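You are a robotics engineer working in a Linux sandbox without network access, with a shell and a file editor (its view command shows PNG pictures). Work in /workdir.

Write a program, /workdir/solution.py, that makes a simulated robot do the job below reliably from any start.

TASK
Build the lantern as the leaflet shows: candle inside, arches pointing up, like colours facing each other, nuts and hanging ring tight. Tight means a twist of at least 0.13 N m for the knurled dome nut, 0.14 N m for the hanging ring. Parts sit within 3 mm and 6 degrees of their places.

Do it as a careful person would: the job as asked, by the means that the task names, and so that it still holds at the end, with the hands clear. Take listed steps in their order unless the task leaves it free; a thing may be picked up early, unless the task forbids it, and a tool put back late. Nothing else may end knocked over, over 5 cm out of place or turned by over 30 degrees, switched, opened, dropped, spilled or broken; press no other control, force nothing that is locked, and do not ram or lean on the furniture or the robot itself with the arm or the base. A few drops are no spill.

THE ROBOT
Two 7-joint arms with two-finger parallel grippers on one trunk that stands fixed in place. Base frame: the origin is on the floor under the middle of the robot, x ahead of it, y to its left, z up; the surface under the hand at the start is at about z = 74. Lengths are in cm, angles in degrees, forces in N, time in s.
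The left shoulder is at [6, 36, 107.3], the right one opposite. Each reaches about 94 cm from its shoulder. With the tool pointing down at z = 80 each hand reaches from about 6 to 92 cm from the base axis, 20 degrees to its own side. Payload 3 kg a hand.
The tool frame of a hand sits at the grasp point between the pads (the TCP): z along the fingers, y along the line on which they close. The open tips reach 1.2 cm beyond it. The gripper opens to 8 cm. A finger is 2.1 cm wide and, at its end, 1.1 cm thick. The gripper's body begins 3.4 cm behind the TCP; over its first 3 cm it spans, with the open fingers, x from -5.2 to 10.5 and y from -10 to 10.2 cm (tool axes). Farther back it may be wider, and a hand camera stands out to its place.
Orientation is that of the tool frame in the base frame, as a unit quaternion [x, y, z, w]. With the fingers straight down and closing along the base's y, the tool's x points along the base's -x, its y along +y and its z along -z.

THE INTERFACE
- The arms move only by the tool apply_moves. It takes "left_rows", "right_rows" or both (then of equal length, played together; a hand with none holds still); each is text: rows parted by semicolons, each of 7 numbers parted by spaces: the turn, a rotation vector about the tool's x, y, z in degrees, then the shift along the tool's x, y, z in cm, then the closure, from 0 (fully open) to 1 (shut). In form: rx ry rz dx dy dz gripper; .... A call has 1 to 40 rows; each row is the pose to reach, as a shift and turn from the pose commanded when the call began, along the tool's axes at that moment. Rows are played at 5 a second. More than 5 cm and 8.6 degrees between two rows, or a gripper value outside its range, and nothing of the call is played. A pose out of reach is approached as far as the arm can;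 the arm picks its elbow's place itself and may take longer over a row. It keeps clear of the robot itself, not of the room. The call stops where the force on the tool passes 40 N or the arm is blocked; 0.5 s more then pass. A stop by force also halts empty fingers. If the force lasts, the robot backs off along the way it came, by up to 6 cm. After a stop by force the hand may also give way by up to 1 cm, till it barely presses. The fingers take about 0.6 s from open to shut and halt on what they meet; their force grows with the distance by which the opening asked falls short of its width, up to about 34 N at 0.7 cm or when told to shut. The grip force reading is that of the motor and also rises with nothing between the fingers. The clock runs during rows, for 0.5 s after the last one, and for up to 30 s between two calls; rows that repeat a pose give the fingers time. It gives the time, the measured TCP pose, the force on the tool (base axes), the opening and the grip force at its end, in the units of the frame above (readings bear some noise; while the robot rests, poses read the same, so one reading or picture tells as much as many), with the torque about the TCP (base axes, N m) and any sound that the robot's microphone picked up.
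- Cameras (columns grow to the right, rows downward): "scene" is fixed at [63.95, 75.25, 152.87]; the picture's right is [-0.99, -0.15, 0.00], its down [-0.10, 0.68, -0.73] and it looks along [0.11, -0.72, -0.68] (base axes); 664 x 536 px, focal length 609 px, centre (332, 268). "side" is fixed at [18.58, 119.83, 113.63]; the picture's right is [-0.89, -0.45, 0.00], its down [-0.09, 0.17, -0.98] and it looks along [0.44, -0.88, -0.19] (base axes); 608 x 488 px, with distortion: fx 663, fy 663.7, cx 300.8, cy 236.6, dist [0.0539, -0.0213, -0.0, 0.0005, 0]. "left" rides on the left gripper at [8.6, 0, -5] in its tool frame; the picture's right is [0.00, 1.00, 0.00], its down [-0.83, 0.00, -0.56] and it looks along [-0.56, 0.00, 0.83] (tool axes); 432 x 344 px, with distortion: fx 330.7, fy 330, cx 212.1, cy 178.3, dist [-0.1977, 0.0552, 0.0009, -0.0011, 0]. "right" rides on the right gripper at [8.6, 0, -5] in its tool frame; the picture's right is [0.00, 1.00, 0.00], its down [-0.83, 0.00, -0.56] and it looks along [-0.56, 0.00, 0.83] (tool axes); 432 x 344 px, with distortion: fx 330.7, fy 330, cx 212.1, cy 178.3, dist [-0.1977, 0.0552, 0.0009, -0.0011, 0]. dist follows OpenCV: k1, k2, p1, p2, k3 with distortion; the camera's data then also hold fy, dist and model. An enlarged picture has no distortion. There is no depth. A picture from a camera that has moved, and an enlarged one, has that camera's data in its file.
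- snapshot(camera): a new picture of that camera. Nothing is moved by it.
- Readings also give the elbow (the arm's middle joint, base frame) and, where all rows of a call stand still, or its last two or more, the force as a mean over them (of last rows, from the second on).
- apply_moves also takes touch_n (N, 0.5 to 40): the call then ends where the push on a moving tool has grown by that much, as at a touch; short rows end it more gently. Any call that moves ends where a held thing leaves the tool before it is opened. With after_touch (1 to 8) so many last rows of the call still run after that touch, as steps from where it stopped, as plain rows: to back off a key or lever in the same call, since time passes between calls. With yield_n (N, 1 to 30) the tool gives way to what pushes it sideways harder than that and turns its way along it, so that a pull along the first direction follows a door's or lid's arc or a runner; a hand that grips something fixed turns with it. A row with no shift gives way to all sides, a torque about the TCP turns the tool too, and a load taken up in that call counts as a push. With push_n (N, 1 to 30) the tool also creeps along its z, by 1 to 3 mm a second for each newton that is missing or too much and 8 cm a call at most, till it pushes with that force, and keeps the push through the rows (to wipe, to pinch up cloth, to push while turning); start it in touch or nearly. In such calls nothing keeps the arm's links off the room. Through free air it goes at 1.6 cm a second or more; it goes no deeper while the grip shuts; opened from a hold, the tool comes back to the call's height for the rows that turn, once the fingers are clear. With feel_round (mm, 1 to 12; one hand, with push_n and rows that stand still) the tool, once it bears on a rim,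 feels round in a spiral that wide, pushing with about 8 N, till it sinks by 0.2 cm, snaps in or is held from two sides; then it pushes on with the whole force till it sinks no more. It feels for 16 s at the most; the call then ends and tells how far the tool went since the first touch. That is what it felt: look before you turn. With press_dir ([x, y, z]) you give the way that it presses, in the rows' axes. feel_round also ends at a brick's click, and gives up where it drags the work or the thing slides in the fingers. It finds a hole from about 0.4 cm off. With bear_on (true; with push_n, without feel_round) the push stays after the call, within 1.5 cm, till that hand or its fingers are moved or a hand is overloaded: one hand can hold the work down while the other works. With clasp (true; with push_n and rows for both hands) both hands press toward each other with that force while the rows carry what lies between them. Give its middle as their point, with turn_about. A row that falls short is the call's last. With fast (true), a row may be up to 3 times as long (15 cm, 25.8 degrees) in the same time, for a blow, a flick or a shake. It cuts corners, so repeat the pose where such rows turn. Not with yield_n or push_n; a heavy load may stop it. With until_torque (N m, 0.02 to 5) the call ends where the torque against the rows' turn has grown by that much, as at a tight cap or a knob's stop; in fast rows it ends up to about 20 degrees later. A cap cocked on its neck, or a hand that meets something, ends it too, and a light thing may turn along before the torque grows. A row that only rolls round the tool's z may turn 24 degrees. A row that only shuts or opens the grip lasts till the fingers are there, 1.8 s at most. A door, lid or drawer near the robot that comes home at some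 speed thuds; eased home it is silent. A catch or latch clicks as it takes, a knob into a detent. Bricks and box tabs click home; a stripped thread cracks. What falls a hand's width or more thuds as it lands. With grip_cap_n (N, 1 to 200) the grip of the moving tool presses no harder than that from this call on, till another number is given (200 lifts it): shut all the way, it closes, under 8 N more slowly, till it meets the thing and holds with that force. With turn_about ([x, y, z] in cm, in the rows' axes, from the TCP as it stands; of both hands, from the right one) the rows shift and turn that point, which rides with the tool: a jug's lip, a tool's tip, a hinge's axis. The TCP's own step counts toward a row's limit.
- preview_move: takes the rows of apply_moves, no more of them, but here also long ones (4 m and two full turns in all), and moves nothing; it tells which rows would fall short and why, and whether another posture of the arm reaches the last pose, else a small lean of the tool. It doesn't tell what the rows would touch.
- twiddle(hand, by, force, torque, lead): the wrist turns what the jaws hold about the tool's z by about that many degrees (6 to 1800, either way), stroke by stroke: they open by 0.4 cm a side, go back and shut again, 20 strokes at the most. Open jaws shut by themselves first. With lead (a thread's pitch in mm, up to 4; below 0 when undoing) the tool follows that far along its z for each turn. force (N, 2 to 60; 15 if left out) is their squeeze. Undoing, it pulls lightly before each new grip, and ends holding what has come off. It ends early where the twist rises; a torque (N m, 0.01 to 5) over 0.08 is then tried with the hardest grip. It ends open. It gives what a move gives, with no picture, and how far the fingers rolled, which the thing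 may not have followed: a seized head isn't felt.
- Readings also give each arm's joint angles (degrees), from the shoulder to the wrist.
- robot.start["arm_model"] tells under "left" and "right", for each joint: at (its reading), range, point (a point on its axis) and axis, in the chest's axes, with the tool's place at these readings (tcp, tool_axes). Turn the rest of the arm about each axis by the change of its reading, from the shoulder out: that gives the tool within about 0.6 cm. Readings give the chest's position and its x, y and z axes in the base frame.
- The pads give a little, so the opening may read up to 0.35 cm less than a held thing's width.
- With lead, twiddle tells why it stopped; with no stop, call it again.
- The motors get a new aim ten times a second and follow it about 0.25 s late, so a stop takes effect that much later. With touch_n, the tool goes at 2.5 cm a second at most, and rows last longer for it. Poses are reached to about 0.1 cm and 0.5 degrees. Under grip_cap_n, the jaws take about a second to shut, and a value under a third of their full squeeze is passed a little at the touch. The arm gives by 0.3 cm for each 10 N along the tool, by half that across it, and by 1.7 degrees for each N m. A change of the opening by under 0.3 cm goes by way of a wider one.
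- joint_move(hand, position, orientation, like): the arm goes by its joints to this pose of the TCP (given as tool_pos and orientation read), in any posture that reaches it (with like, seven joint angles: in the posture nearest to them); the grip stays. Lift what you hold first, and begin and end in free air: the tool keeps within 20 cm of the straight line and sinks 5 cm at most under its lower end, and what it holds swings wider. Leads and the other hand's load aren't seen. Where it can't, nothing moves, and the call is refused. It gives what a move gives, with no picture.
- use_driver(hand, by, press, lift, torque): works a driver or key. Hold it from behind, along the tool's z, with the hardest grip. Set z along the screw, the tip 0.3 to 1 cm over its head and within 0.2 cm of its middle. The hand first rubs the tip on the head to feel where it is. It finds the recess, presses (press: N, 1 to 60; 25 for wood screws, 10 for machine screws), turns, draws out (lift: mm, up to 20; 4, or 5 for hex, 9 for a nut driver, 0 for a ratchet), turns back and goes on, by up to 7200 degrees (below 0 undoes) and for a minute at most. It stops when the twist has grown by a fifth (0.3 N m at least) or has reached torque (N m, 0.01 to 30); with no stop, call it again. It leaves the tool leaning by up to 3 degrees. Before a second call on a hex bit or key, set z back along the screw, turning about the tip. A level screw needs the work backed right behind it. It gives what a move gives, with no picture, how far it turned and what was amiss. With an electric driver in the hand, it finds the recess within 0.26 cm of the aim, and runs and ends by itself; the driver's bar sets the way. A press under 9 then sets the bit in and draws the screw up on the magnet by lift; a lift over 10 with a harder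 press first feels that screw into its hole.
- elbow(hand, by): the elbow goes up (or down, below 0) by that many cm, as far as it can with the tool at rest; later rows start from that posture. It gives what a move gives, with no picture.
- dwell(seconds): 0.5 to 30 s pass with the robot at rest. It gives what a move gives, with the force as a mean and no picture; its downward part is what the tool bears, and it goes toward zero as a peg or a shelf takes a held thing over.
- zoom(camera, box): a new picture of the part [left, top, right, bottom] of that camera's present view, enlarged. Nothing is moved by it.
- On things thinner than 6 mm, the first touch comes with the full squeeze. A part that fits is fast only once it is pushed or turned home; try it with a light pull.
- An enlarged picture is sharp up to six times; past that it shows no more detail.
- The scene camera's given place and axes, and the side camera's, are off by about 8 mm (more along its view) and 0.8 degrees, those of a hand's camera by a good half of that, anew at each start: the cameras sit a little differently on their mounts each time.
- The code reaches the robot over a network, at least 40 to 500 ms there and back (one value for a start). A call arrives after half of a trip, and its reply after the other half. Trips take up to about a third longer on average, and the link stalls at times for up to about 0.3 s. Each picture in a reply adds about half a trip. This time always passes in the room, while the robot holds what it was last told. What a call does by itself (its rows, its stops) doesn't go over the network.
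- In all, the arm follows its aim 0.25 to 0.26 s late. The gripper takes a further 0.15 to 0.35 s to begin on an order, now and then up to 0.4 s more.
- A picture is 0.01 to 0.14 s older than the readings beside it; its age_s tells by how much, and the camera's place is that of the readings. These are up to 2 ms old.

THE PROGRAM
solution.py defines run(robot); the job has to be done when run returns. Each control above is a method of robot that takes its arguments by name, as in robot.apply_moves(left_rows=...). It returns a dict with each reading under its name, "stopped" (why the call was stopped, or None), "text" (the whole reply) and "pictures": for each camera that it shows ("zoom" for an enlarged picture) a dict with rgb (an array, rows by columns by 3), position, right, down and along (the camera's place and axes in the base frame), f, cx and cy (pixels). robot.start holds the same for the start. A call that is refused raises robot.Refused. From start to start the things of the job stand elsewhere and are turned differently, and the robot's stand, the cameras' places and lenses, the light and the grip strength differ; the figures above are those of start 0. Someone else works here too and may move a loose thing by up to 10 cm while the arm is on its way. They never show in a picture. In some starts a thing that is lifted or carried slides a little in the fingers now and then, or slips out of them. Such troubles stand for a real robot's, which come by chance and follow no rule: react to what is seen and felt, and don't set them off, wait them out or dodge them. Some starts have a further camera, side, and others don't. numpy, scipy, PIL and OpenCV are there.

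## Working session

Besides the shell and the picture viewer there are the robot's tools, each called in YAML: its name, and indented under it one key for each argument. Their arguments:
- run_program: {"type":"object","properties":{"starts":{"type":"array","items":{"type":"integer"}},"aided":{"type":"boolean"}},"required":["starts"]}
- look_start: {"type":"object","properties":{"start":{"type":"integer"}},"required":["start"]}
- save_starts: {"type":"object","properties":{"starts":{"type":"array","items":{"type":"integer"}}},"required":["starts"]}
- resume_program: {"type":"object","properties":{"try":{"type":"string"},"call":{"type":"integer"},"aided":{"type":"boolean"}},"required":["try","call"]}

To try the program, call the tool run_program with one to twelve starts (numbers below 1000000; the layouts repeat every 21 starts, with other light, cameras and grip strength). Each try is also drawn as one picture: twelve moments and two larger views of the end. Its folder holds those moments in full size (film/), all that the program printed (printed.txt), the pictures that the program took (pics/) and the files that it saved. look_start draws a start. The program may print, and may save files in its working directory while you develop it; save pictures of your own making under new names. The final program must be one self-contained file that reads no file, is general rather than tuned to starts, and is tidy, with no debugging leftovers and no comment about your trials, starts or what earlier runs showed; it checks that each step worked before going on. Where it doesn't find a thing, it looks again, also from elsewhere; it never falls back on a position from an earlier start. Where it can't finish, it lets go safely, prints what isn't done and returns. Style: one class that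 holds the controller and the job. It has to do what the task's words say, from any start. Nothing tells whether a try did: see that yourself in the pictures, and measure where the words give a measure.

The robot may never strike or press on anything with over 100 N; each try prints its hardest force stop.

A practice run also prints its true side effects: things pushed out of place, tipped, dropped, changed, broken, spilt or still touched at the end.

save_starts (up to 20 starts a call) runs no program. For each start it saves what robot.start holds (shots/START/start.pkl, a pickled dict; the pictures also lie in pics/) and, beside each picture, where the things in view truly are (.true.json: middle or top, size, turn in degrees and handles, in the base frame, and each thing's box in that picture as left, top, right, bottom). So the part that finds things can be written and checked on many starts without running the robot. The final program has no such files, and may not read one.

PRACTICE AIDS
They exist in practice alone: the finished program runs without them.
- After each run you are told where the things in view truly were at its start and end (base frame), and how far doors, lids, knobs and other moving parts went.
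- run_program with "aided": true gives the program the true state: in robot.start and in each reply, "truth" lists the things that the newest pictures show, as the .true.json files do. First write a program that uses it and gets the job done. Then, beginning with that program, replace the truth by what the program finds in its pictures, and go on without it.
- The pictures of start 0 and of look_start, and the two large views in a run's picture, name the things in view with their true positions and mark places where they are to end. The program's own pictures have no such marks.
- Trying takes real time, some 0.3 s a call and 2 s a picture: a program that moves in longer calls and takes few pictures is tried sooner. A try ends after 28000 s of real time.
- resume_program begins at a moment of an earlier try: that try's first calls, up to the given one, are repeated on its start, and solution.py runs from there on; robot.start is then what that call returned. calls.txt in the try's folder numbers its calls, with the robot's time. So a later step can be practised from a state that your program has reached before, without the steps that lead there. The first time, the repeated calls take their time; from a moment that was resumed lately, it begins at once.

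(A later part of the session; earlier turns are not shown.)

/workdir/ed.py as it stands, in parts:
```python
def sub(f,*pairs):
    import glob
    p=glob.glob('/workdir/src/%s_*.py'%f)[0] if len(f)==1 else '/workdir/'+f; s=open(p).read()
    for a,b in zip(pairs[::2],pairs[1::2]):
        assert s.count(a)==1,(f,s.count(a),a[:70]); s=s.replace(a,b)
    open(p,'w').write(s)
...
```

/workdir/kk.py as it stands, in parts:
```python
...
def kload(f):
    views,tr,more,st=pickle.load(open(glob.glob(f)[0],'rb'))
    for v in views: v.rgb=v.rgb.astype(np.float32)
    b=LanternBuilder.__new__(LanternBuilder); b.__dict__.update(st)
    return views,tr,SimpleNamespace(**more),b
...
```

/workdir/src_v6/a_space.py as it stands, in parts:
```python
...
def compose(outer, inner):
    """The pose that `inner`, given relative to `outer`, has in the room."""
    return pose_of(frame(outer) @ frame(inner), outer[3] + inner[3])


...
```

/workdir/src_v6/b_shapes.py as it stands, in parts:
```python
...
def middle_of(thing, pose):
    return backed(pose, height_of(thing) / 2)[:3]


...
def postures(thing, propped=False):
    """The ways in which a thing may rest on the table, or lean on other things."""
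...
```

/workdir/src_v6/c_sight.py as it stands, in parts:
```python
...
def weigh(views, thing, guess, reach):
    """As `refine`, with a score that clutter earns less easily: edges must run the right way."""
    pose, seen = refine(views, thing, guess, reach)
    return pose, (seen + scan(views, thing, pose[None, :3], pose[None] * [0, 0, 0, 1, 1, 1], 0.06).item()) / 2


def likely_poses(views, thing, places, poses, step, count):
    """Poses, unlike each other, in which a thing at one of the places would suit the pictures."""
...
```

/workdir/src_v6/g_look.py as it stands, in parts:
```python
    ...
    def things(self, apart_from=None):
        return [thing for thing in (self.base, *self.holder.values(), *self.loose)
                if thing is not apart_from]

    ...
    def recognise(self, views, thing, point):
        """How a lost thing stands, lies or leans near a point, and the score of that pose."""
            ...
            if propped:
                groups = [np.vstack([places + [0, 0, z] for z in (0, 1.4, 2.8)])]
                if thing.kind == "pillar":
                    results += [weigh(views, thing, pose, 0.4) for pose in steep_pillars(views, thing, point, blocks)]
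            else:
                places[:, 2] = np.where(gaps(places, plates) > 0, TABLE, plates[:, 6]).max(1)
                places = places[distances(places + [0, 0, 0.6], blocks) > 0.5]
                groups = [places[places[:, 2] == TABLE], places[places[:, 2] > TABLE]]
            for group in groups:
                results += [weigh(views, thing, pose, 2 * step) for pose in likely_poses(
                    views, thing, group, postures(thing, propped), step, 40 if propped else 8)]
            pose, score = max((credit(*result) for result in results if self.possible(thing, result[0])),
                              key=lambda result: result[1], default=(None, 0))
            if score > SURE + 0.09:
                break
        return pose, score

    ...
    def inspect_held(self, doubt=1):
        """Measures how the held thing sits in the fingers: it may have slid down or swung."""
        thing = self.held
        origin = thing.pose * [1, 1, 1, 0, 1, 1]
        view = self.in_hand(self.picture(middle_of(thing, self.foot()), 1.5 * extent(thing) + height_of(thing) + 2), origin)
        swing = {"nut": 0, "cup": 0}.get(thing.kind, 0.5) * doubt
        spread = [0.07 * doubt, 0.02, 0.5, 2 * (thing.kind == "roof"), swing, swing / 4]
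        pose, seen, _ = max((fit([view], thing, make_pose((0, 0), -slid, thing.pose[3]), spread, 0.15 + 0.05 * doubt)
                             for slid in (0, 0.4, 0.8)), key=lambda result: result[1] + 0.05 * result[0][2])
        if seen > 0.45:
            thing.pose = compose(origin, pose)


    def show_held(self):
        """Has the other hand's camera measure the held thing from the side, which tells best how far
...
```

```bash
cd /workdir && cat src/i_*.py; cat dev_tail.py; cat kk.py
```

```text
    # ------------------------------------------------------------ fitting the parts

    def fitted(self, kind):
        return [part for part in self.base.parts if part.kind == kind]

    def free_seats(self, kind, seats):
        """Those of the seats that are still empty, the nearest to the robot first."""
        free = [seat for seat in seats
                if all(norm(part.pose[:2] - seat[:2]) > 2 for part in self.fitted(kind))]
        return sorted(free, key=lambda seat: compose(self.base.pose, seat)[0])

    def know_lantern(self):
        if self.surveyor != self.hand:
            self.measure_lantern()

    def take(self, kind, red, targets):
        """Picks up the most awkward thing of a kind, or first moves it to a better place."""
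        hands, leans = self.fitters(kind, self.base.pose), LEANS if kind in self.holder else [0]
        things = [thing for thing in self.loose if (thing.kind, thing.red) == (kind, red)]
        if not things and kind in self.holder:
            self.use(hands[0])
            self.know_lantern()
            things = [part for part in self.check_holder(kind) if part.red == red]
        if not things:
            raise RuntimeError("there is no %s to be had" % kind)
        options = []
        for thing in things:
            down = fallen(thing.pose)
            plan = not (down and kind == "nut") and self.plan(thing, targets, SIDE if down else hands, leans)
            options += [(round(norm(plan[0].tool[4:])), plan[0].hand, thing)] if plan else []
        if options:
            _, hand, thing = max(options, key=lambda option: option[0])
            self.use(hand)
            if not fallen(thing.pose):
                self.know_lantern()
            self.pick(thing, targets, [hand], leans)
        else:
            self.relocate(max(things, key=self.movable), self.base.pose)

    def fetch(self, kind, seats, red=None):
        """Gets a thing into a hand that can bring it to one of the seats. Gives that seat."""
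        for _ in range(8):
            thing, targets = self.held, [compose(self.base.pose, seat) for seat in seats]
            if not thing:
                self.take(kind, red, targets)
                continue
            ready = thing.kind == kind and (kind in self.holder or norm(thing.pose[4:]) < 8)
            if ready and (kind != "roof" or self.surveyor == self.hand):  # it hides the lantern
                for seat, target in zip(seats, targets):
                    if self.placing(self.hand, thing, thing.pose, thing.jaw, target) is not None:
                        thing.seat = seat
                        self.know_lantern()
                        return seat
            if thing.kind not in ("nut", "roof") and meeting(self.hand, thing.kind, thing.pose, thing.jaw):
                self.hand_over()
            else:
                self.set_aside()
        raise RuntimeError("the %s cannot be brought to its place" % kind)

    def feel_way_in(self):
        self.play([(self.aim[self.hand], 0)] * 3, push_n=5, feel_round=3, press_dir=self.downward())

    def slide_in(self, seat, depth):
        """Lowers the held thing the last `depth` cm onto its seat, and leaves it there."""
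        end = self.hover(compose(self.base.pose, seat), depth + 0.5)[2]
        if not self.lower(end + depth - 0.8, 0.1, 2.5):
            self.feel_way_in()
        if end + 1 < self.measured()[2] < end + depth - 0.5:
            self.lower(end + 0.5, 0.4, 7)
        for force in (3.5, 8):
            if self.measured()[2] > end + min(depth - 0.5, 1.2):
                raise RuntimeError("the %s does not go in" % self.held.kind)
            if self.lower(end - 0.6, 0.1, force):
                raise RuntimeError("the %s does not meet its seat" % self.held.kind)
            if self.measured()[2] < end + 0.3:
                break
        self.confirm(self.let_go())

    def confirm(self, thing):
        """Counts a thing in once it is seen to sit on its seat."""
        thing.pose = thing.seat
        if thing not in self.base.parts:
            self.base.parts.append(thing)
        if not any(self.shows(self.measure_lantern(), thing) for _ in range(2)):
            self.base.parts.remove(thing)
            thing.pose = compose(self.base.pose, thing.seat)
            self.lose(thing, "is not in its place")

    def fit_inside(self, kind):
        """Cup and candle are let go as deep as the hand gets between the rods."""
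        if self.held and not (self.held.kind == kind and self.within_reach(self.base.pose, 0)):
            self.set_aside()
        self.place_base()
        self.fetch(kind, [make_pose((0, 0), SEAT[kind])])
        tool = self.hover(at_height(self.base.pose, TABLE + DEEPEST + self.held.pose[2]), 8)
        pose, seen = search([self.picture(self.base.pose, 26)], self.base, self.base.pose, 0.3, 2)
        if seen < 0.35:
            raise RuntimeError("the base has been moved")
        tool[2] = TABLE + DEEPEST
        if not self.lower(tool[2], 1.5):
            raise RuntimeError("the %s met something on its way down" % kind)
        self.settle(tool)
        self.confirm(self.let_go())

    def fit_pillar(self):
        seats = self.free_seats("pillar", [make_pose(rod, PLATE) for rod in RODS])
        self.slide_in(self.fetch("pillar", seats), ROD_TIP - PLATE)

    def fit_panel(self, red):
        """A panel goes midway between its two pillars, wherever their play has let them stand."""
        sides = [make_pose(4.2 * along(yaw), PLATE, yaw + 90) for yaw in ((0, 180) if red else (90, 270))]
        side = self.fetch("panel", self.free_seats("panel", sides), red)
        one, other = (part.pose[:2] for part in self.fitted("pillar") if norm(part.pose[:2] - side[:2]) < 5)
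        yaw = side[3] + wrap(heading(other - one) - side[3], 180)
        self.slide_in(make_pose((one + other) / 2, PLATE, yaw), PILLAR)

    def fit_roof(self):
        self.slide_in(self.fetch("roof", [make_pose((0, 0), SEAT["roof"])]), ROD_TIP - SEAT["roof"])

    # ------------------------------------------------------------ screwing

    def turn(self, axis, *legs, rate=22, **options):
        """Rolls the upright hand round an axis. A leg is an opening, then a yaw and a height."""
        steps, start = [], make_pose(axis, *self.aim[self.hand][2:4])
        for jaw, yaw, z in legs:
            end = make_pose(axis, z, yaw)
            count = max(1, int(np.ceil(abs(yaw - start[3]) / rate)))
            steps += [(pose, jaw) for pose in np.linspace(start, end, count + 1)]
            start = end
        return self.play(steps, **options)

    def start_thread(self, tip):
        """Sets the held nut or ring on the tip of its thread and gives it a first turn."""
        thing = self.held
        sinking, first_turn = (0.17, 40) if thing.kind == "nut" else (0.03, 140)
        if thing.kind == "ring":
            thing.seat[3] = easy_yaw(self.hand, self.base.pose) + 80 + thing.pose[3] - self.base.pose[3]
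        top = self.hover(compose(self.base.pose, at_height(thing.seat, tip)), 0.5)[2]
        if self.lower(top - 0.75, 0.05, 2.5):
            raise RuntimeError("the %s does not meet its thread" % thing.kind)
        if self.measured()[2] > top - sinking:
            self.feel_way_in()
        foot = compose(self.aim[self.hand], thing.pose) - [0, 0, 0, first_turn, 0, 0]
        self.move(tool_for(self.hand, foot, thing.pose), touch_n=8)
        if not self.withstands_pull():
            raise RuntimeError("the %s does not find its thread" % thing.kind)
        self.held, thing.pose, thing.fast = None, relative(self.base.pose, foot), False
        self.base.parts.append(thing)

    def withstands_pull(self):
        pose = self.aim[self.hand]
        free = self.move(at_height(pose, pose[2] + 0.5), step=0.05, touch_n=2.5)
        if not free:
            self.move(pose)
        return not free

    def on_thread(self, kind, seats, tip):
        """Gives a nut or ring that is started on its thread, and its axis, with the hand at it."""
        if all(part.fast for part in self.fitted(kind)):
            self.fetch(kind, seats)
            self.start_thread(tip)
            thing = self.base.parts[-1]
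        else:
            thing = self.base.parts[-1]
            self.know_lantern()
            thing.pose = thing.seat
            tool = backed(compose(self.base.pose, thing.seat), KINDS[kind].grip)
            tool[3] = easy_yaw(self.hand, tool) + wrap(tool[3] - easy_yaw(self.hand, tool), 180)
            self.travel(at_height(tool, self.safe_height(tool)), jaw=thing.jaw)
            if not self.lower(tool[2] + 0.4):
                raise RuntimeError("the hand does not get at the %s" % kind)
        return thing, compose(self.base.pose, thing.pose)

    def check_hold(self, thing, least):
        if self.now[self.hand + "_width"] < least:
            self.set_jaw(thing.jaw)
            self.base.parts.remove(thing)
            thing.pose, thing.fast = compose(self.base.pose, thing.seat), True
            self.lose(thing, "has come off its thread")

    def fit_nut(self):
        """Runs a nut down with a grip so light that it slips at the end, then tightens it.
        The strokes stay on the side away from the roof's dome."""
        seats = self.free_seats("nut", [make_pose(rod, SEAT["nut"], heading(rod)) for rod in RODS])
        nut, axis = self.on_thread("nut", seats, ROD_TIP)
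        middle = self.base.pose[3] + nut.seat[3]
        middle += 180 * round((self.aim[self.hand][3] - middle) / 180)
        low = TABLE + SEAT["nut"] + 1.35
        for z in np.linspace(low + 0.5, low + 0.1, 22):
            if not self.turn(axis, (2.6, middle + 50, z), (0, middle - 50, z - 0.02), grip_cap_n=12):
                raise RuntimeError("the hand was stopped at the nut")
            self.check_hold(nut, 1.2)
        nut.fast = self.tighten_nut(axis, middle, low)
        self.finish_screwing(nut)

    def twist(self, axis, yaw, z, torque, rate, **options):
        """Turns with shut fingers towards a yaw. Tells whether that torque came first."""
        if self.turn(axis, (0, yaw, z), rate=rate, until_torque=torque, **options):
            return False
        if "torque grew" not in self.now["text"]:
            raise RuntimeError("the hand was stopped while turning")
        return True

    def tighten_nut(self, axis, middle, low):
        """Strokes with the hardest grip until the nut is tight, and more for a margin."""
        def stroke(torque, rate):
            self.set_jaw(2.6)
            self.turn(axis, (2.6, middle + 35, low))
            self.set_jaw(0)
            return self.twist(axis, middle - 35, low, torque, rate)

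        tight = any(stroke(TIGHT["nut"] + 0.01, 8) for _ in range(12))
        for rate in (8, 8, 20, 20) * tight:
            stroke(TIGHT["nut"] + 0.09, rate)
        return tight

    def fit_ring(self):
        """Turns the ring by half turns with a light grip until it meets the roof, then tightens it."""
        ring, axis = self.on_thread("ring", [make_pose((0, 0), SEAT["ring"])], STUD_TIP)
        stop = easy_yaw(self.hand, axis) - 100
        for z in np.maximum(self.aim[self.hand][2] - 0.04 * np.arange(20), TABLE + SEAT["ring"] + 3.5):
            self.fresh_hold(ring, axis, stop, z)
            met = self.twist(axis, stop, z, 0.1, 12, grip_cap_n=12) or self.torque() > 0.12
            self.check_hold(ring, 0.2)
            if met:
                self.fresh_hold(ring, axis, stop, z)
                ring.fast = self.tighten_ring(axis, z)
            ring.seat[3] = self.measured()[3] - self.base.pose[3]
            if ring.fast:
                break
        self.finish_screwing(ring)

    def fresh_hold(self, ring, axis, stop, z):
        """Takes the open fingers half a turn back round the ring, if the wrist is near its stop."""
        yaw = self.aim[self.hand][3]
        if yaw < stop + 50:
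            self.set_jaw(ring.jaw)
            self.turn(axis, (ring.jaw, yaw + 178, z))

    def torque(self):
        return self.now[self.hand + "_wrist_torque"][2]

    def tighten_ring(self, axis, z):
        """Turns on in small steps, bearing down so that the lantern does not turn along."""
        self.set_jaw(0)
        for step in range(8):
            self.turn(axis, (0, self.aim[self.hand][3] - 6, z - 0.2 - 0.03 * step), rate=2)
            if self.torque() > TIGHT["ring"] + 0.11:
                return True
        return False

    def finish_screwing(self, thing):
        self.set_jaw(thing.jaw)
        self.rise()
        if not thing.fast:
            raise RuntimeError("the %s does not get tight" % thing.kind)
        self.confirm(thing)

    # ------------------------------------------------------------ the job

    def calibrated(self):
        return all(mount.any() for mount in self.mount.values())

    def begin(self):
        """Calibrates both hand cameras and surveys the table, from other places if need be."""
        for shift in (0, 3, -3):
            views = []
            for hand in SIDE:
                self.use(hand)
                views.append(self.overview(70 - shift, 18.5 + 1.5 * SIDE[hand] + 2 * shift))
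                if not self.mount[hand].any():
                    self.calibrate(views[-1])
            if self.calibrated():
                self.survey(views)
            if not self.lost:
                return
        raise RuntimeError("not all things are to be seen")

    def come_free(self):
        """Opens fingers that may be shut on something fixed, and takes the hand up."""
        if not self.held and self.jaw[self.hand] == 0:
            self.set_jaw(min(8, self.now[self.hand + "_width"] + 1.2))
        self.rise()

    def recover(self):
        self.come_free()
        self.use(self.hand)
        if self.held and self.held.kind in FLAT and norm(self.held.pose[4:]) < 54:
            self.show_held()
        self.surveyor = None
        while self.lost and self.calibrated():
            self.hunt(self.lost[0])

    def insist(self, step, *arguments):
        """Does a step, or else finds out how things are now and tries again. Tells if it is done."""
        before = sum(part.fast for part in self.base.parts)
        for attempt in range(10):
            try:
                if attempt:
                    self.recover()
                if sum(part.fast for part in self.base.parts) == before:
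                    step(*arguments)
                return True
            except (RuntimeError, self.robot.Refused) as trouble:
                print("Trouble: %s." % trouble)
        return False

    def steps(self):
        return ([("find the parts", self.begin), ("seat the cup", self.fit_inside, "cup"),
                 ("put the candle in", self.fit_inside, "candle"),
                 ("lay out the small parts", self.make_handy)]
                + [("fit a pillar", self.fit_pillar)] * 4
                + [("fit a red panel", self.fit_panel, True)] * 2
                + [("fit a green panel", self.fit_panel, False)] * 2
                + [("put the roof on", self.fit_roof)] + [("tighten a nut", self.fit_nut)] * 4
                + [("tighten the ring", self.fit_ring)])

    def withdraw(self):
        """Puts down what the hand may still hold, and takes the hand away."""
        for action in (self.come_free, lambda: self.held and self.set_aside(), self.park):
            try:
                action()
            except (RuntimeError, self.robot.Refused) as trouble:
                print("Trouble: %s." % trouble)

    def build(self):
        steps = self.steps()
        while steps and self.insist(*steps[0][1:]):
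            steps.pop(0)
        self.withdraw()
        print("Not done: %s." % ", ".join(step[0] for step in steps) if steps else "The lantern is built.")


def run(robot):
    LanternBuilder(robot).build()


# ================================================================ DEV
import pickle, time, traceback, os
np.set_printoptions(precision=2, suppress=True, linewidth=200)
LOG = open('log.txt', 'a')
G = SimpleNamespace(n=CFG.get('call', 0), t=0, depth=0, b=None, pics=0, truth=[], worst=0)
def log(*a):
    print('%4d %4.0f %s' % (G.n, G.t, ' ' * G.depth), *a, file=LOG, flush=True)
class Stop(Exception): pass
class Proxy:
    def __init__(s, r): s.r = r; s.start = r.start; s.Refused = r.Refused
    def __getattr__(s, name):
        def call(**kw):
            if G.n > CFG.get('maxn', 2500) or G.t > CFG.get('maxt', 3000): raise Stop('call guard')
            o = getattr(s.r, name)(**kw); G.n += 1; G.t = o.get('time_s', G.t)
            if o.get('truth'): G.truth = o['truth']
            if name == 'apply_moves':
                q = o[G.b.hand + '_joint angles']
                if abs(q[0]) > 70: log('joints', G.b.hand, q, o[G.b.hand + '_tool_pos'])
                h = G.b.hand
                extra = [l for l in o['text'].split('\n') if not l.startswith(('left_', 'right_', 'chest', 'time_s', 'left joints', 'right joints'))]
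                if extra or CFG.get('all'):
                    log('.', h[0], np.array(o[h + '_tool_pos']), 'F', o[h + '_ft_force'], 'T', o[h + '_wrist_torque'][2], 'w', o[h + '_width'], {k: v for k, v in kw.items() if 'rows' not in k and k != 'press_dir'}, *[e[:150] for e in extra])
            return o
        return call
def short(a):
    if isinstance(a, SimpleNamespace): return getattr(a, 'kind', 'view')
    if isinstance(a, np.ndarray): return str(a) if a.size <= 7 else 'arr'
    if isinstance(a, (list, tuple)): return '[%s]' % ' '.join(short(x) for x in a[:4])
    if isinstance(a, dict): return 'both'
    if callable(a): return 'fn'
    return '%.2f' % a if isinstance(a, float) else str(a)
def wrapm(name, after=None, show=True):
    f = getattr(LanternBuilder, name)
    def g(self, *a, **k):
        if show: log(name, self.hand[0], *[short(x) for x in a])
        G.depth += 1
        try: r = f(self, *a, **k)
        except RuntimeError as e:
            if not getattr(e, 'said', 0): log('!!', name, e); e.said = 1
            raise
        finally: G.depth -= 1
        if after: after(self, r, *a)
        return r
    setattr(LanternBuilder, name, g)
NAMES = dict(base='lantern base', roof='roof', cup='cup', candle='candle', ring='ring', nut='nut', pillar='grooved', panel='glazed')
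def truth_near(kind, point):
    c = [t for t in G.truth if NAMES.get(kind, '??') in t['name'] and (kind != 'candle' or 'cup' not in t['name'])]
    return min(c, key=lambda t: norm(np.array(t['centre']) - point[:3])) if c else None
def true_of(thing, pose):
    mid = middle_of(thing, pose); t = truth_near(thing.kind, mid)
    if not t: return ''
    return 'true d=%s z=%s dyaw=%.0f tilt=%s' % (np.array(t['centre'][:2]) - mid[:2], t['foot_top_z'][0], wrap(t['yaw'] - pose[3], KINDS[thing.kind].period or 360), t.get('tilt'))
def overlay(views, thing, pose, tag):
    ims = []
    for v in views:
        im = v.rgb[:, :, ::-1].astype(np.uint8).copy()
        for p in project(v, placed(seen_outline(v, thing, pose), pose)[:, 0]):
            if abs(p).max() < 1e4: cv2.circle(im, (int(round(p[0])), int(round(p[1]))), 0, (255, 0, 255), -1)
        ims.append(cv2.resize(im, (int(im.shape[1] * 440 / im.shape[0]), 440)) if im.shape[0] != 440 else im)
    cv2.imwrite('o%04d_%s.jpg' % (G.n, tag.replace(' ', '')), np.hstack(ims))
def keep(views, tag, **more):
    pickle.dump(([SimpleNamespace(**dict(vars(v), fields={}, rgb=v.rgb.astype(np.uint8))) for v in views], G.truth, more,
                 {k: v for k, v in G.b.__dict__.items() if k not in ('robot', 'now')}), open('k%04d_%s.pkl' % (G.n, tag), 'wb'))
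_search, _fit = search, fit
def search(views, thing, pose, radius, turn):
    r = _search(views, thing, pose, radius, turn)
    if len(views) > 1 or thing.kind != 'base' or radius < .5:
        log('~', thing.kind, r[0][:4], 'moved', (r[0] - pose)[[0, 1, 3]], 'seen %.2f' % r[1], true_of(thing, r[0]))
        if r[1] < CFG.get('draw', 0.62) or (thing.kind in ('nut', 'ring', 'roof') and r[0][2] > 80):
            overlay(views, thing, r[0], thing.kind)
            if r[0][2] > 80 or r[1] < .5: keep(views, thing.kind.replace(' ', ''), thing=thing, pose=r[0])
    return r
def fit(views, thing, guess, spread, reach=0.25, landmarks=()):
    r = _fit(views, thing, guess, spread, reach, landmarks)
    if landmarks: log('~ mount', r[2], 'seen %.2f' % r[1])
    elif G.b.held is thing: G.heldfits.append((r, views))
    return r
G.heldfits = []
def after_inspect(b, r, *a):
    (pose, seen, _), views = max(G.heldfits, key=lambda x: x[0][1] + 0.05 * x[0][0][2]); G.heldfits = []
    log('~ held', b.held.kind, b.held.pose, 'moved', pose[[0, 1, 2, 4, 5]], 'seen %.2f' % seen, true_of(b.held, b.foot()))
    if seen < CFG.get('draw', 0.62) or a: overlay(views, b.held, pose, 'held' + b.held.kind); keep(views, 'held' + b.held.kind, thing=b.held, pose=pose)
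def after_show(b, r):
    (pose, seen, _), views = max(G.heldfits, key=lambda x: x[0][1]); G.heldfits = []
    log('~ shown', b.held.kind, b.held.pose, 'seen %.2f' % seen, true_of(b.held, b.foot())); overlay(views, b.held, pose, 'shown'); keep(views, 'shown', thing=b.held, pose=pose)
def after_recognise(b, r, views, thing, point):
    r, seen = r
    log('~ recognised', thing.kind, r, 'seen %.2f' % seen, '' if r is None else true_of(thing, r), truth_near(thing.kind, point))
    keep(views, 'hunt' + thing.kind.replace(' ', ''), thing=thing, point=point, pose=r)
    if r is not None: overlay(views, thing, r, 'hunt' + thing.kind)
def after_locate(b, thing):
    log(' located', thing.kind, thing.pose, true_of(thing, thing.pose))
    if fallen(thing.pose): overlay(G.views[-2:], thing, thing.pose, 'loc' + thing.kind); keep(G.views[-2:], 'loc' + thing.kind, thing=thing, pose=thing.pose)
G.views = []
def after_look(b, r, *a): G.views = G.views[-2:] + [r]
wrapm('look', after_look, False)
def after_turn(b, r, axis, *legs):
    t = truth_near('nut' if len(b.fitted('ring')) == 0 else 'ring', b.measured()) or {}
    base = truth_near('base', b.base.pose) or {}
    log(' turn', r, b.measured()[:4], 'w', b.now[b.hand + '_width'], b.now[b.hand + '_finger_force'], 'F', b.now[b.hand + '_ft_force'], 'T', b.now[b.hand + '_wrist_torque'][2], '|', t.get('centre'), t.get('yaw'), t.get('foot_top_z'), '|', base.get('centre'), base.get('yaw'))
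for m in 'fit_inside make_handy fit_pillar fit_panel fit_roof fit_nut fit_ring relocate pull_base hunt feel_way_in set_aside hand_over slide shift_lantern haul show_held'.split(): wrapm(m)
wrapm('grip', lambda b, r, thing, g: log(' gripped', r, b.measured(), 'w', b.now[b.hand + '_width'], b.now[b.hand + '_finger_force'], 'offset', g.offset))
wrapm('hover', lambda b, r, target, *a: log(' hover tool', r, 'foot miss', (b.foot() - target)[:3], b.foot()[4:]), False)
wrapm('let_go', lambda b, r: log(' let go', r.kind, r.pose), False)
wrapm('survey', lambda b, r, v: log(' missing', [t.kind for t in b.lost], 'base', b.base.pose[[0, 1, 3]], *['%s%s' % (t.kind, t.pose[:2]) for t in b.loose]), False)
wrapm('check_holder', lambda b, r, kind: log(' holder', [bool(p.red) for p in r]), False)
wrapm('locate', lambda b, r, thing, yaw: after_locate(b, thing), False)
wrapm('inspect_held', after_inspect, False); wrapm('show_held', after_show, False)
wrapm('recognise', after_recognise, False)
wrapm('turn', after_turn, False)
_pull = LanternBuilder.withstands_pull
def pull(self):
    pose = self.aim[self.hand]; r = _pull(self); log(' PULL', self.held.kind, r)
    if CFG.get('nopull') and not r: self.move(pose, step=.1, touch_n=4); return True
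    return r
LanternBuilder.withstands_pull = pull
for m in 'confirm slide_in start_thread pick measure_lantern travel rise fetch take calibrate recover begin'.split(): wrapm(m, None, False)
_play = LanternBuilder.play
G.count = {}; G.armed = G.radius = None; G.last = None
def play(self, steps, **o):
    t = self.held
    if t is not None and t is not G.last and 'chaos' in CFG:
        G.last = t; n = G.count[t.kind] = G.count.get(t.kind, 0) + 1; G.armed = G.plan.get((t.kind, n))
        late = G.count[t.kind, 'l'] = G.count.get((t.kind, 'l'), 0) + (t.kind not in ('nut', 'ring') or bool(self.fitted('roof')))
        G.radius = G.plan.get((t.kind, 'r', late))
        if (t.kind, 'x', n) in G.plan: t.pose = t.pose + [G.plan[t.kind, 'x', n], 0, 0, 0, 0, 0]; log('CHAOS offset', t.pose)
    if t is None: G.last = G.armed = G.radius = None
    if t is not None and G.radius and not o:
        near = [k for k, (p, _) in enumerate(steps) if norm(p[:2] - self.base.pose[:2]) < G.radius]
        if near:
            k = near[0]; G.radius = None
            _play(self, steps[:k + 1] + [(steps[k][0], t.jaw)] * 4)
            log('CHAOS drop', t.kind, self.foot()); self.lose(t, 'was dropped for a test')
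    if G.armed is not None and not o:
        if G.armed < len(steps):
            k = G.armed; G.armed = None; rest = steps[k:k + 2]
            _play(self, steps[:k] + [(p, t.jaw) for p, _ in rest + rest[-1:] * 3])
            log('CHAOS drop', t.kind, self.foot()); self.lose(t, 'was dropped for a test')
        G.armed -= len(steps)
    return _play(self, steps, **o)
LanternBuilder.play = play
_insist = LanternBuilder.insist
def insist(self, step, *a):
    if G.step >= CFG.get('stop', 99): raise Stop('stage end')
    t0 = time.process_time()
    r = _insist(self, step, *a); G.step += 1
    log('== step %d done' % G.step, r, 'cpu %.0f' % (time.process_time() - t0))
    pickle.dump((G.n, {k: v for k, v in self.__dict__.items() if k not in ('robot', 'now')}), open('state%02d.pkl' % G.step, 'wb'))
    return r
LanternBuilder.insist = insist
_steps = LanternBuilder.steps
LanternBuilder.steps = lambda self: _steps(self)[CFG.get('step', 0):]
def run(robot):
    G.b = b = LanternBuilder(Proxy(robot)); G.step = CFG.get('step', 0)
    if 'state' in CFG: b.__dict__.update(pickle.load(open(CFG['state'], 'rb'))[1])
    if 'chaos' in CFG:
        base = [t for t in robot.start['truth'] if 'base' in t['name']][0]['centre']
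        G.plan = CFG['chaos'][min(CFG['chaos'], key=lambda k: norm(np.array(k) - base[:2]))]
    try:
        if 'test' in globals(): test(b)
        else: b.build()
    except Stop as e: print(e, 't=%.0f' % G.t, 'calls', G.n)
    except Exception: log(traceback.format_exc()); print(traceback.format_exc()[-600:])
from vt import *
def kload(f):
    views,tr,more,st=pickle.load(open(glob.glob(f)[0],'rb'))
    for v in views: v.rgb=v.rgb.astype(np.float32)
    b=LanternBuilder.__new__(LanternBuilder); b.__dict__.update(st)
    return views,tr,SimpleNamespace(**more),b
def sload(f):
    b=LanternBuilder.__new__(LanternBuilder); b.__dict__.update(pickle.load(open(f,'rb'))[1]); return b
```

```bash
cd /workdir && export OMP_NUM_THREADS=1 && cat > e39.py <<'EOF'
from ed import *
sub('g', '''            for group in groups:
                results += [weigh(views, thing, pose, 2 * step) for pose in likely_poses(
                    views, thing, group, postures(thing, propped), step, 40 if propped else 8)]
''', '''            poses = postures(thing, propped)
            standing = ~poses[:, 4:].any(1)
            for group, alike in product(groups, (poses[standing], poses[~standing])):
                results += [weigh(views, thing, pose, 2 * step) for pose in likely_poses(
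                    views, thing, group, alike, step, 40 if len(alike) > 200 and propped else 8)]
''')
EOF
cat ed.py; cat vt.py | head -30; cat mk.py; ls *.py | tr '\n' ' '
```

```text
def sub(f,*pairs):
    import glob
    p=glob.glob('/workdir/src/%s_*.py'%f)[0] if len(f)==1 else '/workdir/'+f; s=open(p).read()
    for a,b in zip(pairs[::2],pairs[1::2]):
        assert s.count(a)==1,(f,s.count(a),a[:70]); s=s.replace(a,b)
    open(p,'w').write(s)
def between(f,a,b,new):
    import glob
    p=glob.glob('/workdir/src/%s_*.py'%f)[0] if len(f)==1 else '/workdir/'+f; s=open(p).read()
    i=s.index(a); j=s.index(b,i) if b else len(s); open(p,'w').write(s[:i]+new+s[j:])
import json,glob,sys,pickle,time
exec(''.join(open(f).read() for f in sorted(glob.glob('src/*.py'))))
np.set_printoptions(precision=2,suppress=True,linewidth=170)
def load(name,mount=None,whole=False):
    j=json.load(open(name+'.json'))
    return SimpleNamespace(rgb=cv2.imread(name+'.png')[:,:,::-1].astype(np.float32),eye=np.array(j['position']),axes=Rotation.from_matrix(np.array([j['right'],j['down'],j['along']]).T).as_matrix(),f=j['f'],centre=np.array([j['cx'],j['cy']]),mount=np.array(j.get('mount',np.zeros(7))) if mount is None else mount,j=j,fields={},whole=whole,up=np.array([0,0,1]),others=[])
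def truth(n):
    seen={}
    for f in glob.glob('shots/%d/pics/*.true.json'%n):
        j=json.load(open(f)); j=j if isinstance(j,list) else j.get('things',j)
        for t in j: seen[(t['name'],tuple(t['centre']))]=t
    return list(seen.values())
def draw(view,things,sc=1.0):
    im=cv2.resize(view.rgb[:,:,::-1].astype(np.uint8),None,fx=sc,fy=sc,interpolation=cv2.INTER_CUBIC)
    for t in things:
        for p in (project(view,placed(seen_outline(view,t,t.pose),t.pose)[:,0])+.5)*sc-.5:
            if abs(p).max()<1e4: cv2.circle(im,(int(round(p[0])),int(round(p[1]))),1 if sc>1.2 else 0,(255,0,255),-1)
    return im
"""mk.py [final] [stop=N] [from=RUNDIR:STEP] [test=file] [key=value]"""
import sys,glob,pickle
src=''.join(open(f).read() for f in sorted(glob.glob('src/*.py')))
if sys.argv[1:]==['final']: open('solution.py','w').write(src); sys.exit()
cfg={}; extra=''
for a in sys.argv[1:]:
    k,v=a.split('=')
    if k=='from':
        d,s=v.split(':'); d=glob.glob('/workdir/runs/'+d+'*')[0]; cfg['state']='%s/state%02d.pkl'%(d,int(s)); cfg['step']=int(s); cfg['call']=pickle.load(open(cfg['state'],'rb'))[0]; print('resume',d.split('/')[-1],'call',cfg['call'])
    elif k=='test': extra=open(v).read()
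    else: cfg[k]=eval(v)
open('solution.py','w').write(src+'\nCFG=%r\n'%cfg+open('dev_tail.py').read()+extra)
c1.py c2.py c3.py core.py d.py d2.py d3.py d4.py dev1.py dev_tail.py dev_tail_v1.py dims.py e1.py e30.py e31.py e32.py e33.py e34.py e35.py e36.py e37.py e38.py e39.py ed.py fing.py geo.py kk.py lib0.py lib1.py m1.py m2.py m3.py m4.py mk.py mock.py mont.py p1.py p2.py p3.py pp.py rect.py solution.py t1.py t2.py t3.py t30.py t31.py t32.py t33.py t34.py t35.py t36.py t37.py t38.py t39.py t4.py t40.py t41.py t5.py t6.py t7.py t8.py t9.py t_cal.py t_cand.py t_cand2.py t_gym.py t_reach.py t_rec.py t_rec2.py t_rec3.py t_rec4.py t_ring.py t_tight.py top.py vt.py x_elbow.py 
```

```bash
cd /workdir && export OMP_NUM_THREADS=1 && cat > e39.py <<'EOF'
from ed import *
sub('g', '''            for group in groups:
                results += [weigh(views, thing, pose, 2 * step) for pose in likely_poses(
                    views, thing, group, postures(thing, propped), step, 40 if propped else 8)]
''', '''            ways = postures(thing, propped)
            tipped = ways[:, 4:].any(1) | propped
            for group, poses in product(groups, filter(len, (ways[~tipped], ways[tipped]))):
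                results += [weigh(views, thing, pose, 2 * step) for pose in likely_poses(
                    views, thing, group, poses, step, 40 if propped else 8)]
''', '''            thing.pose = compose(origin, pose)


    def show_held''', '''            thing.pose = compose(origin, pose)

    def show_held''')
EOF
python3 e39.py && cat > t42.py <<'EOF'
from kk import *
for f in sys.argv[1:]:
    views,tr,m,b=kload(f)
    if not hasattr(b,'spoilt'): b.spoilt=[]
    t0=time.process_time()
    thing=[t for t in b.lost if t.kind==m.thing.kind][0] if b.lost else m.thing
    for v in views: v.others=b.things(thing)
    pose,score=b.recognise(views,thing,m.point)
    mid=middle_of(thing,pose) if pose is not None else None
    N=dict(base='lantern base', roof='roof', cup='cup', candle='candle', ring='ring', nut='nut', pillar='grooved', panel='glazed')
    c=[t for t in tr if N.get(thing.kind,'??') in t['name']]
    d=min([norm(np.array(t['centre'])-mid) for t in c],default=-1) if mid is not None else -1
    print(f.split('/',1)[1],pose,'%.2f'%score,'err %.2f'%d,'was',None if m.pose is None else m.pose[:3],'cpu %.0f'%(time.process_time()-t0),flush=True)
EOF
ls runs/03[1-3]*/k*hunt*.pkl | wc -l; ls runs/03[1-3]*/k*hunt*.pkl > /tmp/hl.txt; (python3 t42.py $(sed -n '1~2p' /tmp/hl.txt | tail -12) > /tmp/a.txt 2>&1 &  python3 t42.py $(sed -n '2~2p' /tmp/hl.txt | tail -12) > /tmp/b.txt 2>&1; wait) ; cat /tmp/a.txt /tmp/b.txt
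```

```text
30
032_start19/k0542_huntpanel.pkl [83.73 37.72 74.81  0.53  0.    0.  ] 0.71 err 0.03 was [83.73 37.72 74.81] cpu 9
032_start2/k0456_huntpanel.pkl [ 77.1   26.21  74.41 211.71   0.     0.  ] 0.52 err 0.39 was [77.1  26.21 74.41] cpu 40
032_start2/k0470_huntpanel.pkl [ 61.76   3.55  75.63 264.78 -90.33   8.04] 0.44 err 5.66 was [61.76  3.55 75.63] cpu 35
032_start2/k0579_huntroof.pkl [ 66.65 -29.25  74.09  14.62   0.     0.  ] 0.92 err 0.11 was [ 66.65 -29.25  74.09] cpu 7
033_start4/k0254_huntring.pkl [ 82.43  12.39  75.05 232.06 -76.16  63.29] 0.79 err -1.00 was [82.43 12.39 75.05] cpu 12
033_start4/k0445_huntpillar.pkl [ 68.34 -10.67  73.98  99.08   0.     0.  ] 0.60 err 0.07 was [ 59.6  -25.82  75.15] cpu 67
033_start4/k0461_huntpillar.pkl [ 59.69 -26.38  74.57 187.85  -2.68  96.01] 0.46 err 22.64 was [ 59.69 -26.38  74.57] cpu 56
033_start4/k0647_huntpanel.pkl [ 69.7    7.29  74.17 428.83  84.1  -32.37] 0.80 err 0.09 was [69.7   7.29 74.17] cpu 10
033_start6/k0296_huntnut.pkl [61.11 16.97 74.02 90.    0.    0.  ] 0.58 err 0.37 was [61.11 16.97 74.02] cpu 8
033_start6/k0493_huntpanel.pkl [ 66.46  10.52  76.46 515.31  26.82 -85.85] 0.78 err 0.13 was [66.46 10.52 76.46] cpu 46
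033_start6/k0671_huntpanel.pkl [81.84 30.68 74.67 -8.88  0.    0.  ] 0.55 err 0.16 was [81.84 30.68 74.67] cpu 39
033_start8/k0267_huntpillar.pkl [ 60.93 -17.11  75.12 103.91  81.55  38.62] 0.67 err 0.27 was [ 60.93 -17.11  75.12] cpu 16
032_start2/k0296_huntpillar.pkl [ 77.79 -13.13  73.99 140.64   0.     0.  ] 0.62 err 0.05 was [ 77.79 -13.13  73.99] cpu 16
032_start2/k0463_huntpanel.pkl [ 63.5   33.63  74.94 478.9  -77.   -48.45] 0.44 err 10.17 was [63.5  33.63 74.94] cpu 39
032_start2/k0477_huntpanel.pkl [ 77.06  26.18  74.76 391.85   0.     0.  ] 0.68 err 0.06 was [77.06 26.18 74.76] cpu 45
032_start2/k0710_huntnut.pkl [ 56.32 -23.59  74.01  90.     0.     0.  ] 0.63 err 0.08 was [ 56.32 -23.59  74.01] cpu 8
033_start4/k0283_huntring.pkl [ 66.84   6.88  75.07 362.33   3.24 -99.89] 0.78 err -1.00 was [66.84  6.88 75.07] cpu 13
033_start4/k0452_huntpillar.pkl [ 70.54   1.32  75.62 115.31   0.     0.  ] 0.32 err 9.07 was [61.81 -1.66 76.27] cpu 62
033_start4/k0468_huntpillar.pkl [ 68.37 -10.65  74.    98.82   0.     0.  ] 0.64 err 0.08 was [ 68.37 -10.65  74.  ] cpu 15
033_start6/k0269_huntnut.pkl [ 58.28 -20.83  74.02  90.     0.     0.  ] 0.76 err 0.04 was [ 58.28 -20.83  74.02] cpu 9
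033_start6/k0393_huntpillar.pkl [ 75.75 -14.48  73.98  93.74   0.     0.  ] 0.72 err 0.10 was [ 75.75 -14.47  73.98] cpu 15
033_start6/k0664_huntpanel.pkl [81.83 30.62 74.81 -9.12  0.    0.  ] 0.49 err 0.04 was [81.83 30.62 74.81] cpu 47
033_start7/k0317_huntpillar.pkl [ 76.25  -7.84  74.92 386.01  45.91 -62.41] 0.66 err 0.29 was [76.25 -7.84 74.92] cpu 59
033_start8/k0465_huntpanel.pkl [ 68.43   5.82  75.66 339.34   1.36   3.38] 0.55 err 0.05 was [68.43  5.82 75.66] cpu 42
```

```bash
cd /workdir && export OMP_NUM_THREADS=1 && cp -r src src_v7 && (for n in 7 11; do timeout 250 python3 mock.py $n 2>&1 | tail -3; done > /tmp/a.txt &  for n in 17 0; do timeout 250 python3 mock.py $n 2>&1 | tail -3; done > /tmp/b.txt; wait); cat /tmp/a.txt /tmp/b.txt; grep -n "joint_move\|def " mock.py | head -40
```

```text
The lantern is built.
start 7 robot s 1619 calls 626 cpu 16 in place 16 of 16 [65.9  -2.65 50.71]
The lantern is built.
start 11 robot s 1656 calls 641 cpu 21 in place 16 of 16 [66.75  2.1  91.21]
The lantern is built.
start 17 robot s 1743 calls 668 cpu 32 in place 16 of 16 [ 65.17   5.2  103.97]
The lantern is built.
start 0 robot s 1819 calls 698 cpu 52 in place 16 of 16 [62.72 -9.38 27.57]
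15:def of(k): return [t for t in W if t.kind==k]
20:    def __init__(s):
23:    def reply(s,stopped=None,text=''):
29:    def floor(s,t):
36:    def low(s,t): return t.pose[2] if norm(t.pose[4:])<3 else to_room(hull(t.kind),t.pose)[:,2].min()
37:    def drop(s,t):
43:    def apply_moves(s,touch_n=None,until_torque=None,**kw):
95:def near(thing,pose,r):
101:def search(views,thing,pose,radius,turn):
103:def refine(views,thing,guess,reach): return near(thing,guess,1)
104:def likely_poses(*a): return []
105:def project(v,p,m=None): return p
106:def sample(rgb,p):
109:def pic(self,point,size): R.t+=.6; R.n+=1; return SimpleNamespace(rgb=None)
111:def cal(self,v): self.mount[self.hand][0]=1; R.t+=15
113:def survey(self,views):
118:def recognise(self,views,thing,point):
123:def ins(self,doubt=1): R.t+=.6; R.n+=1
126:def wrapm(name):
128:    def g(self,*a,**k):
135:    def insist(self,step,*a):
```

```bash
cd /workdir && python3 mk.py maxt=3600 "chaos={(74.2,-0.8):{('pillar','r',4):11,('panel','r',4):10},(71.5,-3.0):{('candle',1):6,('nut','r',2):9},(71.8,-0.3):{('cup',1):5,('panel',2):8,('ring','r',1):9},(70.5,2.1):{('pillar',2):12,('roof',1):6,('nut','r',3):4}}" && python3 -c "import ast;ast.parse(open('solution.py').read())"
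```

```text
(no output)
```

run_program:
  starts: [7,11,17,0]
  aided: true

```text
start 7: the program ran to its end; ended at 2584 s after 1136 calls; force stops 0; side effects: none; picture: runs/034_start7/film.png
truly, at the start (base frame, cm): lantern base middle [74.2, -0.8, 80.6], turned -107.0 degrees; grooved pillar middle [83.9, -15.4, 80.6], turned -78.0 degrees; grooved pillar middle [85.0, -20.4, 80.6], turned -78.0 degrees; grooved pillar middle [86.0, -25.5, 80.6], turned -78.0 degrees; grooved pillar middle [87.1, -30.6, 80.6], turned -78.0 degrees; red glazed panel middle [74.8, 38.1, 80.0], turned 2.0 degrees; green glazed panel middle [75.1, 28.5, 80.0], turned 2.0 degrees; red glazed panel middle [75.0, 33.3, 80.0], turned 2.0 degrees; green glazed panel middle [75.3, 23.7, 80.0], turned 2.0 degrees; candle cup middle [66.0, 18.4, 75.0], turned -82.0 degrees; candle middle [60.5, 11.7, 76.5], turned -106.0 degrees; lantern roof middle [67.3, -34.3, 76.5], turned -81.0 degrees; knurled dome nut middle [63.0, -0.1, 75.0], turned -67.0 degrees; knurled dome nut middle [63.0, -20.3, 75.0], turned -85.0 degrees; knurled dome nut middle [77.1, -11.2, 75.0], turned -96.0 degrees; knurled dome nut middle [72.3, -21.0, 75.0], turned -60.0 degrees
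truly, at the end (base frame, cm): lantern base middle [63.8, -6.3, 80.6], turned -129.0 degrees; grooved pillar middle [57.9, -7.0, 80.8], turned -39.0 degrees; grooved pillar middle [63.1, -0.4, 80.8], turned -38.0 degrees; grooved pillar middle [64.4, -12.2, 80.8], turned -39.0 degrees; grooved pillar middle [69.7, -5.6, 80.8], turned -39.0 degrees; red glazed panel middle [66.5, -3.0, 80.8], turned -39.0 degrees; green glazed panel middle [67.2, -8.9, 80.8], turned -129.0 degrees; red glazed panel middle [61.1, -9.6, 80.8], turned -39.0 degrees; green glazed panel middle [60.6, -3.7, 80.8], turned -129.0 degrees; candle cup middle [63.8, -6.3, 76.6], turned 136.0 degrees; candle middle [63.8, -6.3, 78.5], turned -157.0 degrees; lantern roof middle [63.8, -6.3, 88.6], turned -129.0 degrees; knurled dome nut middle [64.4, -12.2, 87.5], turned -45.0 degrees; knurled dome nut middle [63.2, -0.4, 87.5], turned -77.0 degrees; knurled dome nut middle [69.7, -5.6, 87.5], turned -174.0 degrees; knurled dome nut middle [57.9, -6.9, 87.5], turned -171.0 degrees
Trouble: the nut was not gripped.
Trouble: the nut slipped out of the fingers.
Trouble: the pillar was dropped for a test.
Trouble: the pillar was not gripped.
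Trouble: the panel was dropped for a test.
The lantern is built.

start 11: the program ran to its end; ended at 3126 s after 1207 calls; force stops 0; side effects: none; picture: runs/034_start11/film.png
truly, at the start (base frame, cm): lantern base middle [71.5, -3.0, 80.6], turned -99.0 degrees; grooved pillar middle [82.7, -3.6, 80.6], turned -89.0 degrees; grooved pillar middle [82.8, -8.8, 80.6], turned -89.0 degrees; grooved pillar middle [82.8, -14.0, 80.6], turned -89.0 degrees; grooved pillar middle [82.9, -19.2, 80.6], turned -89.0 degrees; red glazed panel middle [76.3, 37.5, 80.0], turned -7.0 degrees; green glazed panel middle [75.1, 28.0, 80.0], turned -7.0 degrees; red glazed panel middle [75.7, 32.8, 80.0], turned -7.0 degrees; green glazed panel middle [74.5, 23.3, 80.0], turned -7.0 degrees; candle cup middle [63.2, 17.5, 75.0], turned -67.0 degrees; candle middle [79.0, 8.9, 76.5], turned -112.0 degrees; lantern roof middle [70.4, -33.1, 76.5], turned -81.0 degrees; knurled dome nut middle [72.0, -13.4, 75.0], turned -96.0 degrees; knurled dome nut middle [58.9, -9.2, 75.0], turned -110.0 degrees; knurled dome nut middle [77.0, -16.2, 75.0], turned -93.0 degrees; knurled dome nut middle [64.0, -13.4, 75.0], turned -56.0 degrees
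truly, at the end (base frame, cm): lantern base middle [66.2, 0.7, 80.6], turned -107.0 degrees; grooved pillar middle [61.0, -2.0, 80.8], turned 163.0 degrees; grooved pillar middle [69.0, -4.5, 80.8], turned -17.0 degrees; grooved pillar middle [63.4, 6.0, 80.8], turned -17.0 degrees; grooved pillar middle [71.5, 3.5, 80.8], turned -107.0 degrees; red glazed panel middle [67.5, 4.8, 80.8], turned -17.0 degrees; green glazed panel middle [70.2, -0.5, 80.8], turned -107.0 degrees; red glazed panel middle [64.9, -3.3, 80.8], turned -17.0 degrees; green glazed panel middle [62.2, 2.0, 80.8], turned -107.0 degrees; candle cup middle [66.2, 0.8, 76.6], turned -69.0 degrees; candle middle [66.2, 0.7, 78.5], turned 153.0 degrees; lantern roof middle [66.3, 0.8, 88.6], turned -107.0 degrees; knurled dome nut middle [61.0, -2.0, 87.5], turned -103.0 degrees; knurled dome nut middle [63.5, 6.0, 87.5], turned -121.0 degrees; knurled dome nut middle [69.0, -4.5, 87.5], turned -122.0 degrees; knurled dome nut middle [70.0, -0.2, 87.4], turned 173.0 degrees
Trouble: the candle was dropped for a test.
Trouble: the nut was dropped for a test.
Trouble: the hand was stopped at the nut.
Trouble: the nut has come off its thread.
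Trouble: the nut cannot be brought within easy reach.
Trouble: the nut cannot be brought within easy reach.
Trouble: the nut is not where it was.
Trouble: the nut cannot be brought within easy reach.
Trouble: the nut cannot be brought within easy reach.
Trouble: the nut cannot be brought within easy reach.
Trouble: the nut cannot be brought within easy reach.
Trouble: the nut cannot be brought within easy reach.
Not done: tighten a nut, tighten the ring.

start 17: the program ran to its end; ended at 2888 s after 1185 calls; force stops 0; side effects: none; picture: runs/034_start17/film.png
truly, at the start (base frame, cm): lantern base middle [71.8, -0.3, 80.6], turned -100.0 degrees; grooved pillar middle [80.1, -21.7, 80.6], turned -81.0 degrees; grooved pillar middle [80.9, -26.9, 80.6], turned -81.0 degrees; grooved pillar middle [81.7, -32.0, 80.6], turned -81.0 degrees; grooved pillar middle [82.5, -37.1, 80.6], turned -81.0 degrees; red glazed panel middle [75.0, 35.2, 80.0], turned 34.0 degrees; green glazed panel middle [80.4, 27.2, 80.0], turned 34.0 degrees; red glazed panel middle [77.7, 31.2, 80.0], turned 34.0 degrees; green glazed panel middle [83.1, 23.3, 80.0], turned 34.0 degrees; candle cup middle [60.8, 4.0, 75.0], turned -110.0 degrees; candle middle [85.5, 2.1, 76.5], turned -84.0 degrees; lantern roof middle [66.3, -30.4, 76.5], turned -64.0 degrees; knurled dome nut middle [59.9, -5.1, 75.0], turned -88.0 degrees; knurled dome nut middle [61.8, -13.2, 75.0], turned -95.0 degrees; knurled dome nut middle [68.2, -11.5, 75.0], turned -95.0 degrees; knurled dome nut middle [58.3, -12.5, 75.0], turned -89.0 degrees
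truly, at the end (base frame, cm): lantern base middle [63.5, 4.1, 80.6], turned -106.0 degrees; grooved pillar middle [58.2, 1.2, 80.8], turned -106.0 degrees; grooved pillar middle [60.6, 9.3, 80.8], turned -106.0 degrees; grooved pillar middle [66.3, -1.1, 80.8], turned -106.0 degrees; grooved pillar middle [68.7, 7.0, 80.8], turned -16.0 degrees; red glazed panel middle [64.6, 8.2, 80.8], turned -16.0 degrees; green glazed panel middle [67.5, 2.9, 80.8], turned -106.0 degrees; red glazed panel middle [62.3, 0.1, 80.8], turned -16.0 degrees; green glazed panel middle [59.4, 5.3, 80.8], turned -106.0 degrees; candle cup middle [63.5, 4.1, 76.6], turned 179.0 degrees; candle middle [63.5, 4.2, 78.5], turned -100.0 degrees; lantern roof middle [63.4, 4.1, 88.6], turned -106.0 degrees; knurled dome nut middle [66.3, -1.1, 87.5], turned -167.0 degrees; knurled dome nut middle [58.3, 1.2, 87.5], turned -146.0 degrees; knurled dome nut middle [68.7, 7.0, 87.5], turned -172.0 degrees; knurled dome nut middle [60.6, 9.3, 87.5], turned -140.0 degrees
Trouble: the cup was dropped for a test.
Trouble: the nut was not gripped.
Trouble: the panel was dropped for a test.
Trouble: the ring was dropped for a test.
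Trouble: the ring is not where it was.
Trouble: the ring is not where it was.
Trouble: the ring is not where it was.
Trouble: the ring is not where it was.
Trouble: the ring is not where it was.
The lantern is built.

start 0: the program ran to its end; ended at 3016 s after 1258 calls; force stops 0; side effects: none; picture: runs/034_start0/film.png
truly, at the start (base frame, cm): lantern base middle [70.5, 2.1, 80.6], turned -77.0 degrees; grooved pillar middle [78.7, -13.7, 80.6], turned -92.0 degrees; grooved pillar middle [78.5, -18.9, 80.6], turned -92.0 degrees; grooved pillar middle [78.3, -24.1, 80.6], turned -92.0 degrees; grooved pillar middle [78.2, -29.3, 80.6], turned -92.0 degrees; red glazed panel middle [82.4, 37.8, 80.0], turned -24.0 degrees; green glazed panel middle [78.6, 29.0, 80.0], turned -24.0 degrees; red glazed panel middle [80.5, 33.4, 80.0], turned -24.0 degrees; green glazed panel middle [76.7, 24.6, 80.0], turned -24.0 degrees; candle cup middle [63.9, 14.1, 75.0], turned -67.0 degrees; candle middle [81.4, 9.0, 76.5], turned -107.0 degrees; lantern roof middle [64.1, -33.3, 76.5], turned -90.0 degrees; knurled dome nut middle [61.0, -12.8, 75.0], turned -84.0 degrees; knurled dome nut middle [71.8, -24.6, 75.0], turned -87.0 degrees; knurled dome nut middle [65.4, -10.2, 75.0], turned -55.0 degrees; knurled dome nut middle [64.2, -21.6, 75.0], turned -118.0 degrees
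truly, at the end (base frame, cm): lantern base middle [64.3, -25.1, 80.6], turned -87.0 degrees; grooved pillar middle [68.7, -29.1, 80.8], turned -88.0 degrees; grooved pillar middle [68.3, -20.7, 80.8], turned -87.0 degrees; grooved pillar middle [60.3, -29.5, 80.8], turned -87.0 degrees; grooved pillar middle [59.9, -21.1, 80.8], turned -87.0 degrees; red glazed panel middle [68.6, -25.0, 80.8], turned -87.0 degrees; green glazed panel middle [64.6, -29.3, 80.8], turned -177.0 degrees; red glazed panel middle [60.2, -25.4, 80.8], turned -87.0 degrees; green glazed panel middle [64.2, -20.9, 80.8], turned -177.0 degrees; candle cup middle [64.4, -25.1, 76.6], turned -78.0 degrees; candle middle [64.4, -25.1, 78.5], turned -164.0 degrees; lantern roof middle [64.3, -25.1, 88.6], turned -87.0 degrees; knurled dome nut middle [60.3, -29.5, 87.5], turned -117.0 degrees; knurled dome nut middle [68.7, -29.1, 87.5], turned 142.0 degrees; knurled dome nut middle [59.9, -21.1, 87.5], turned -53.0 degrees; knurled dome nut middle [68.3, -20.7, 87.5], turned -160.0 degrees
Trouble: the cup met something on its way down.
Trouble: the nut was not gripped.
Trouble: the pillar was dropped for a test.
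Trouble: the roof was dropped for a test.
Trouble: the nut was dropped for a test.
The lantern is built.
```

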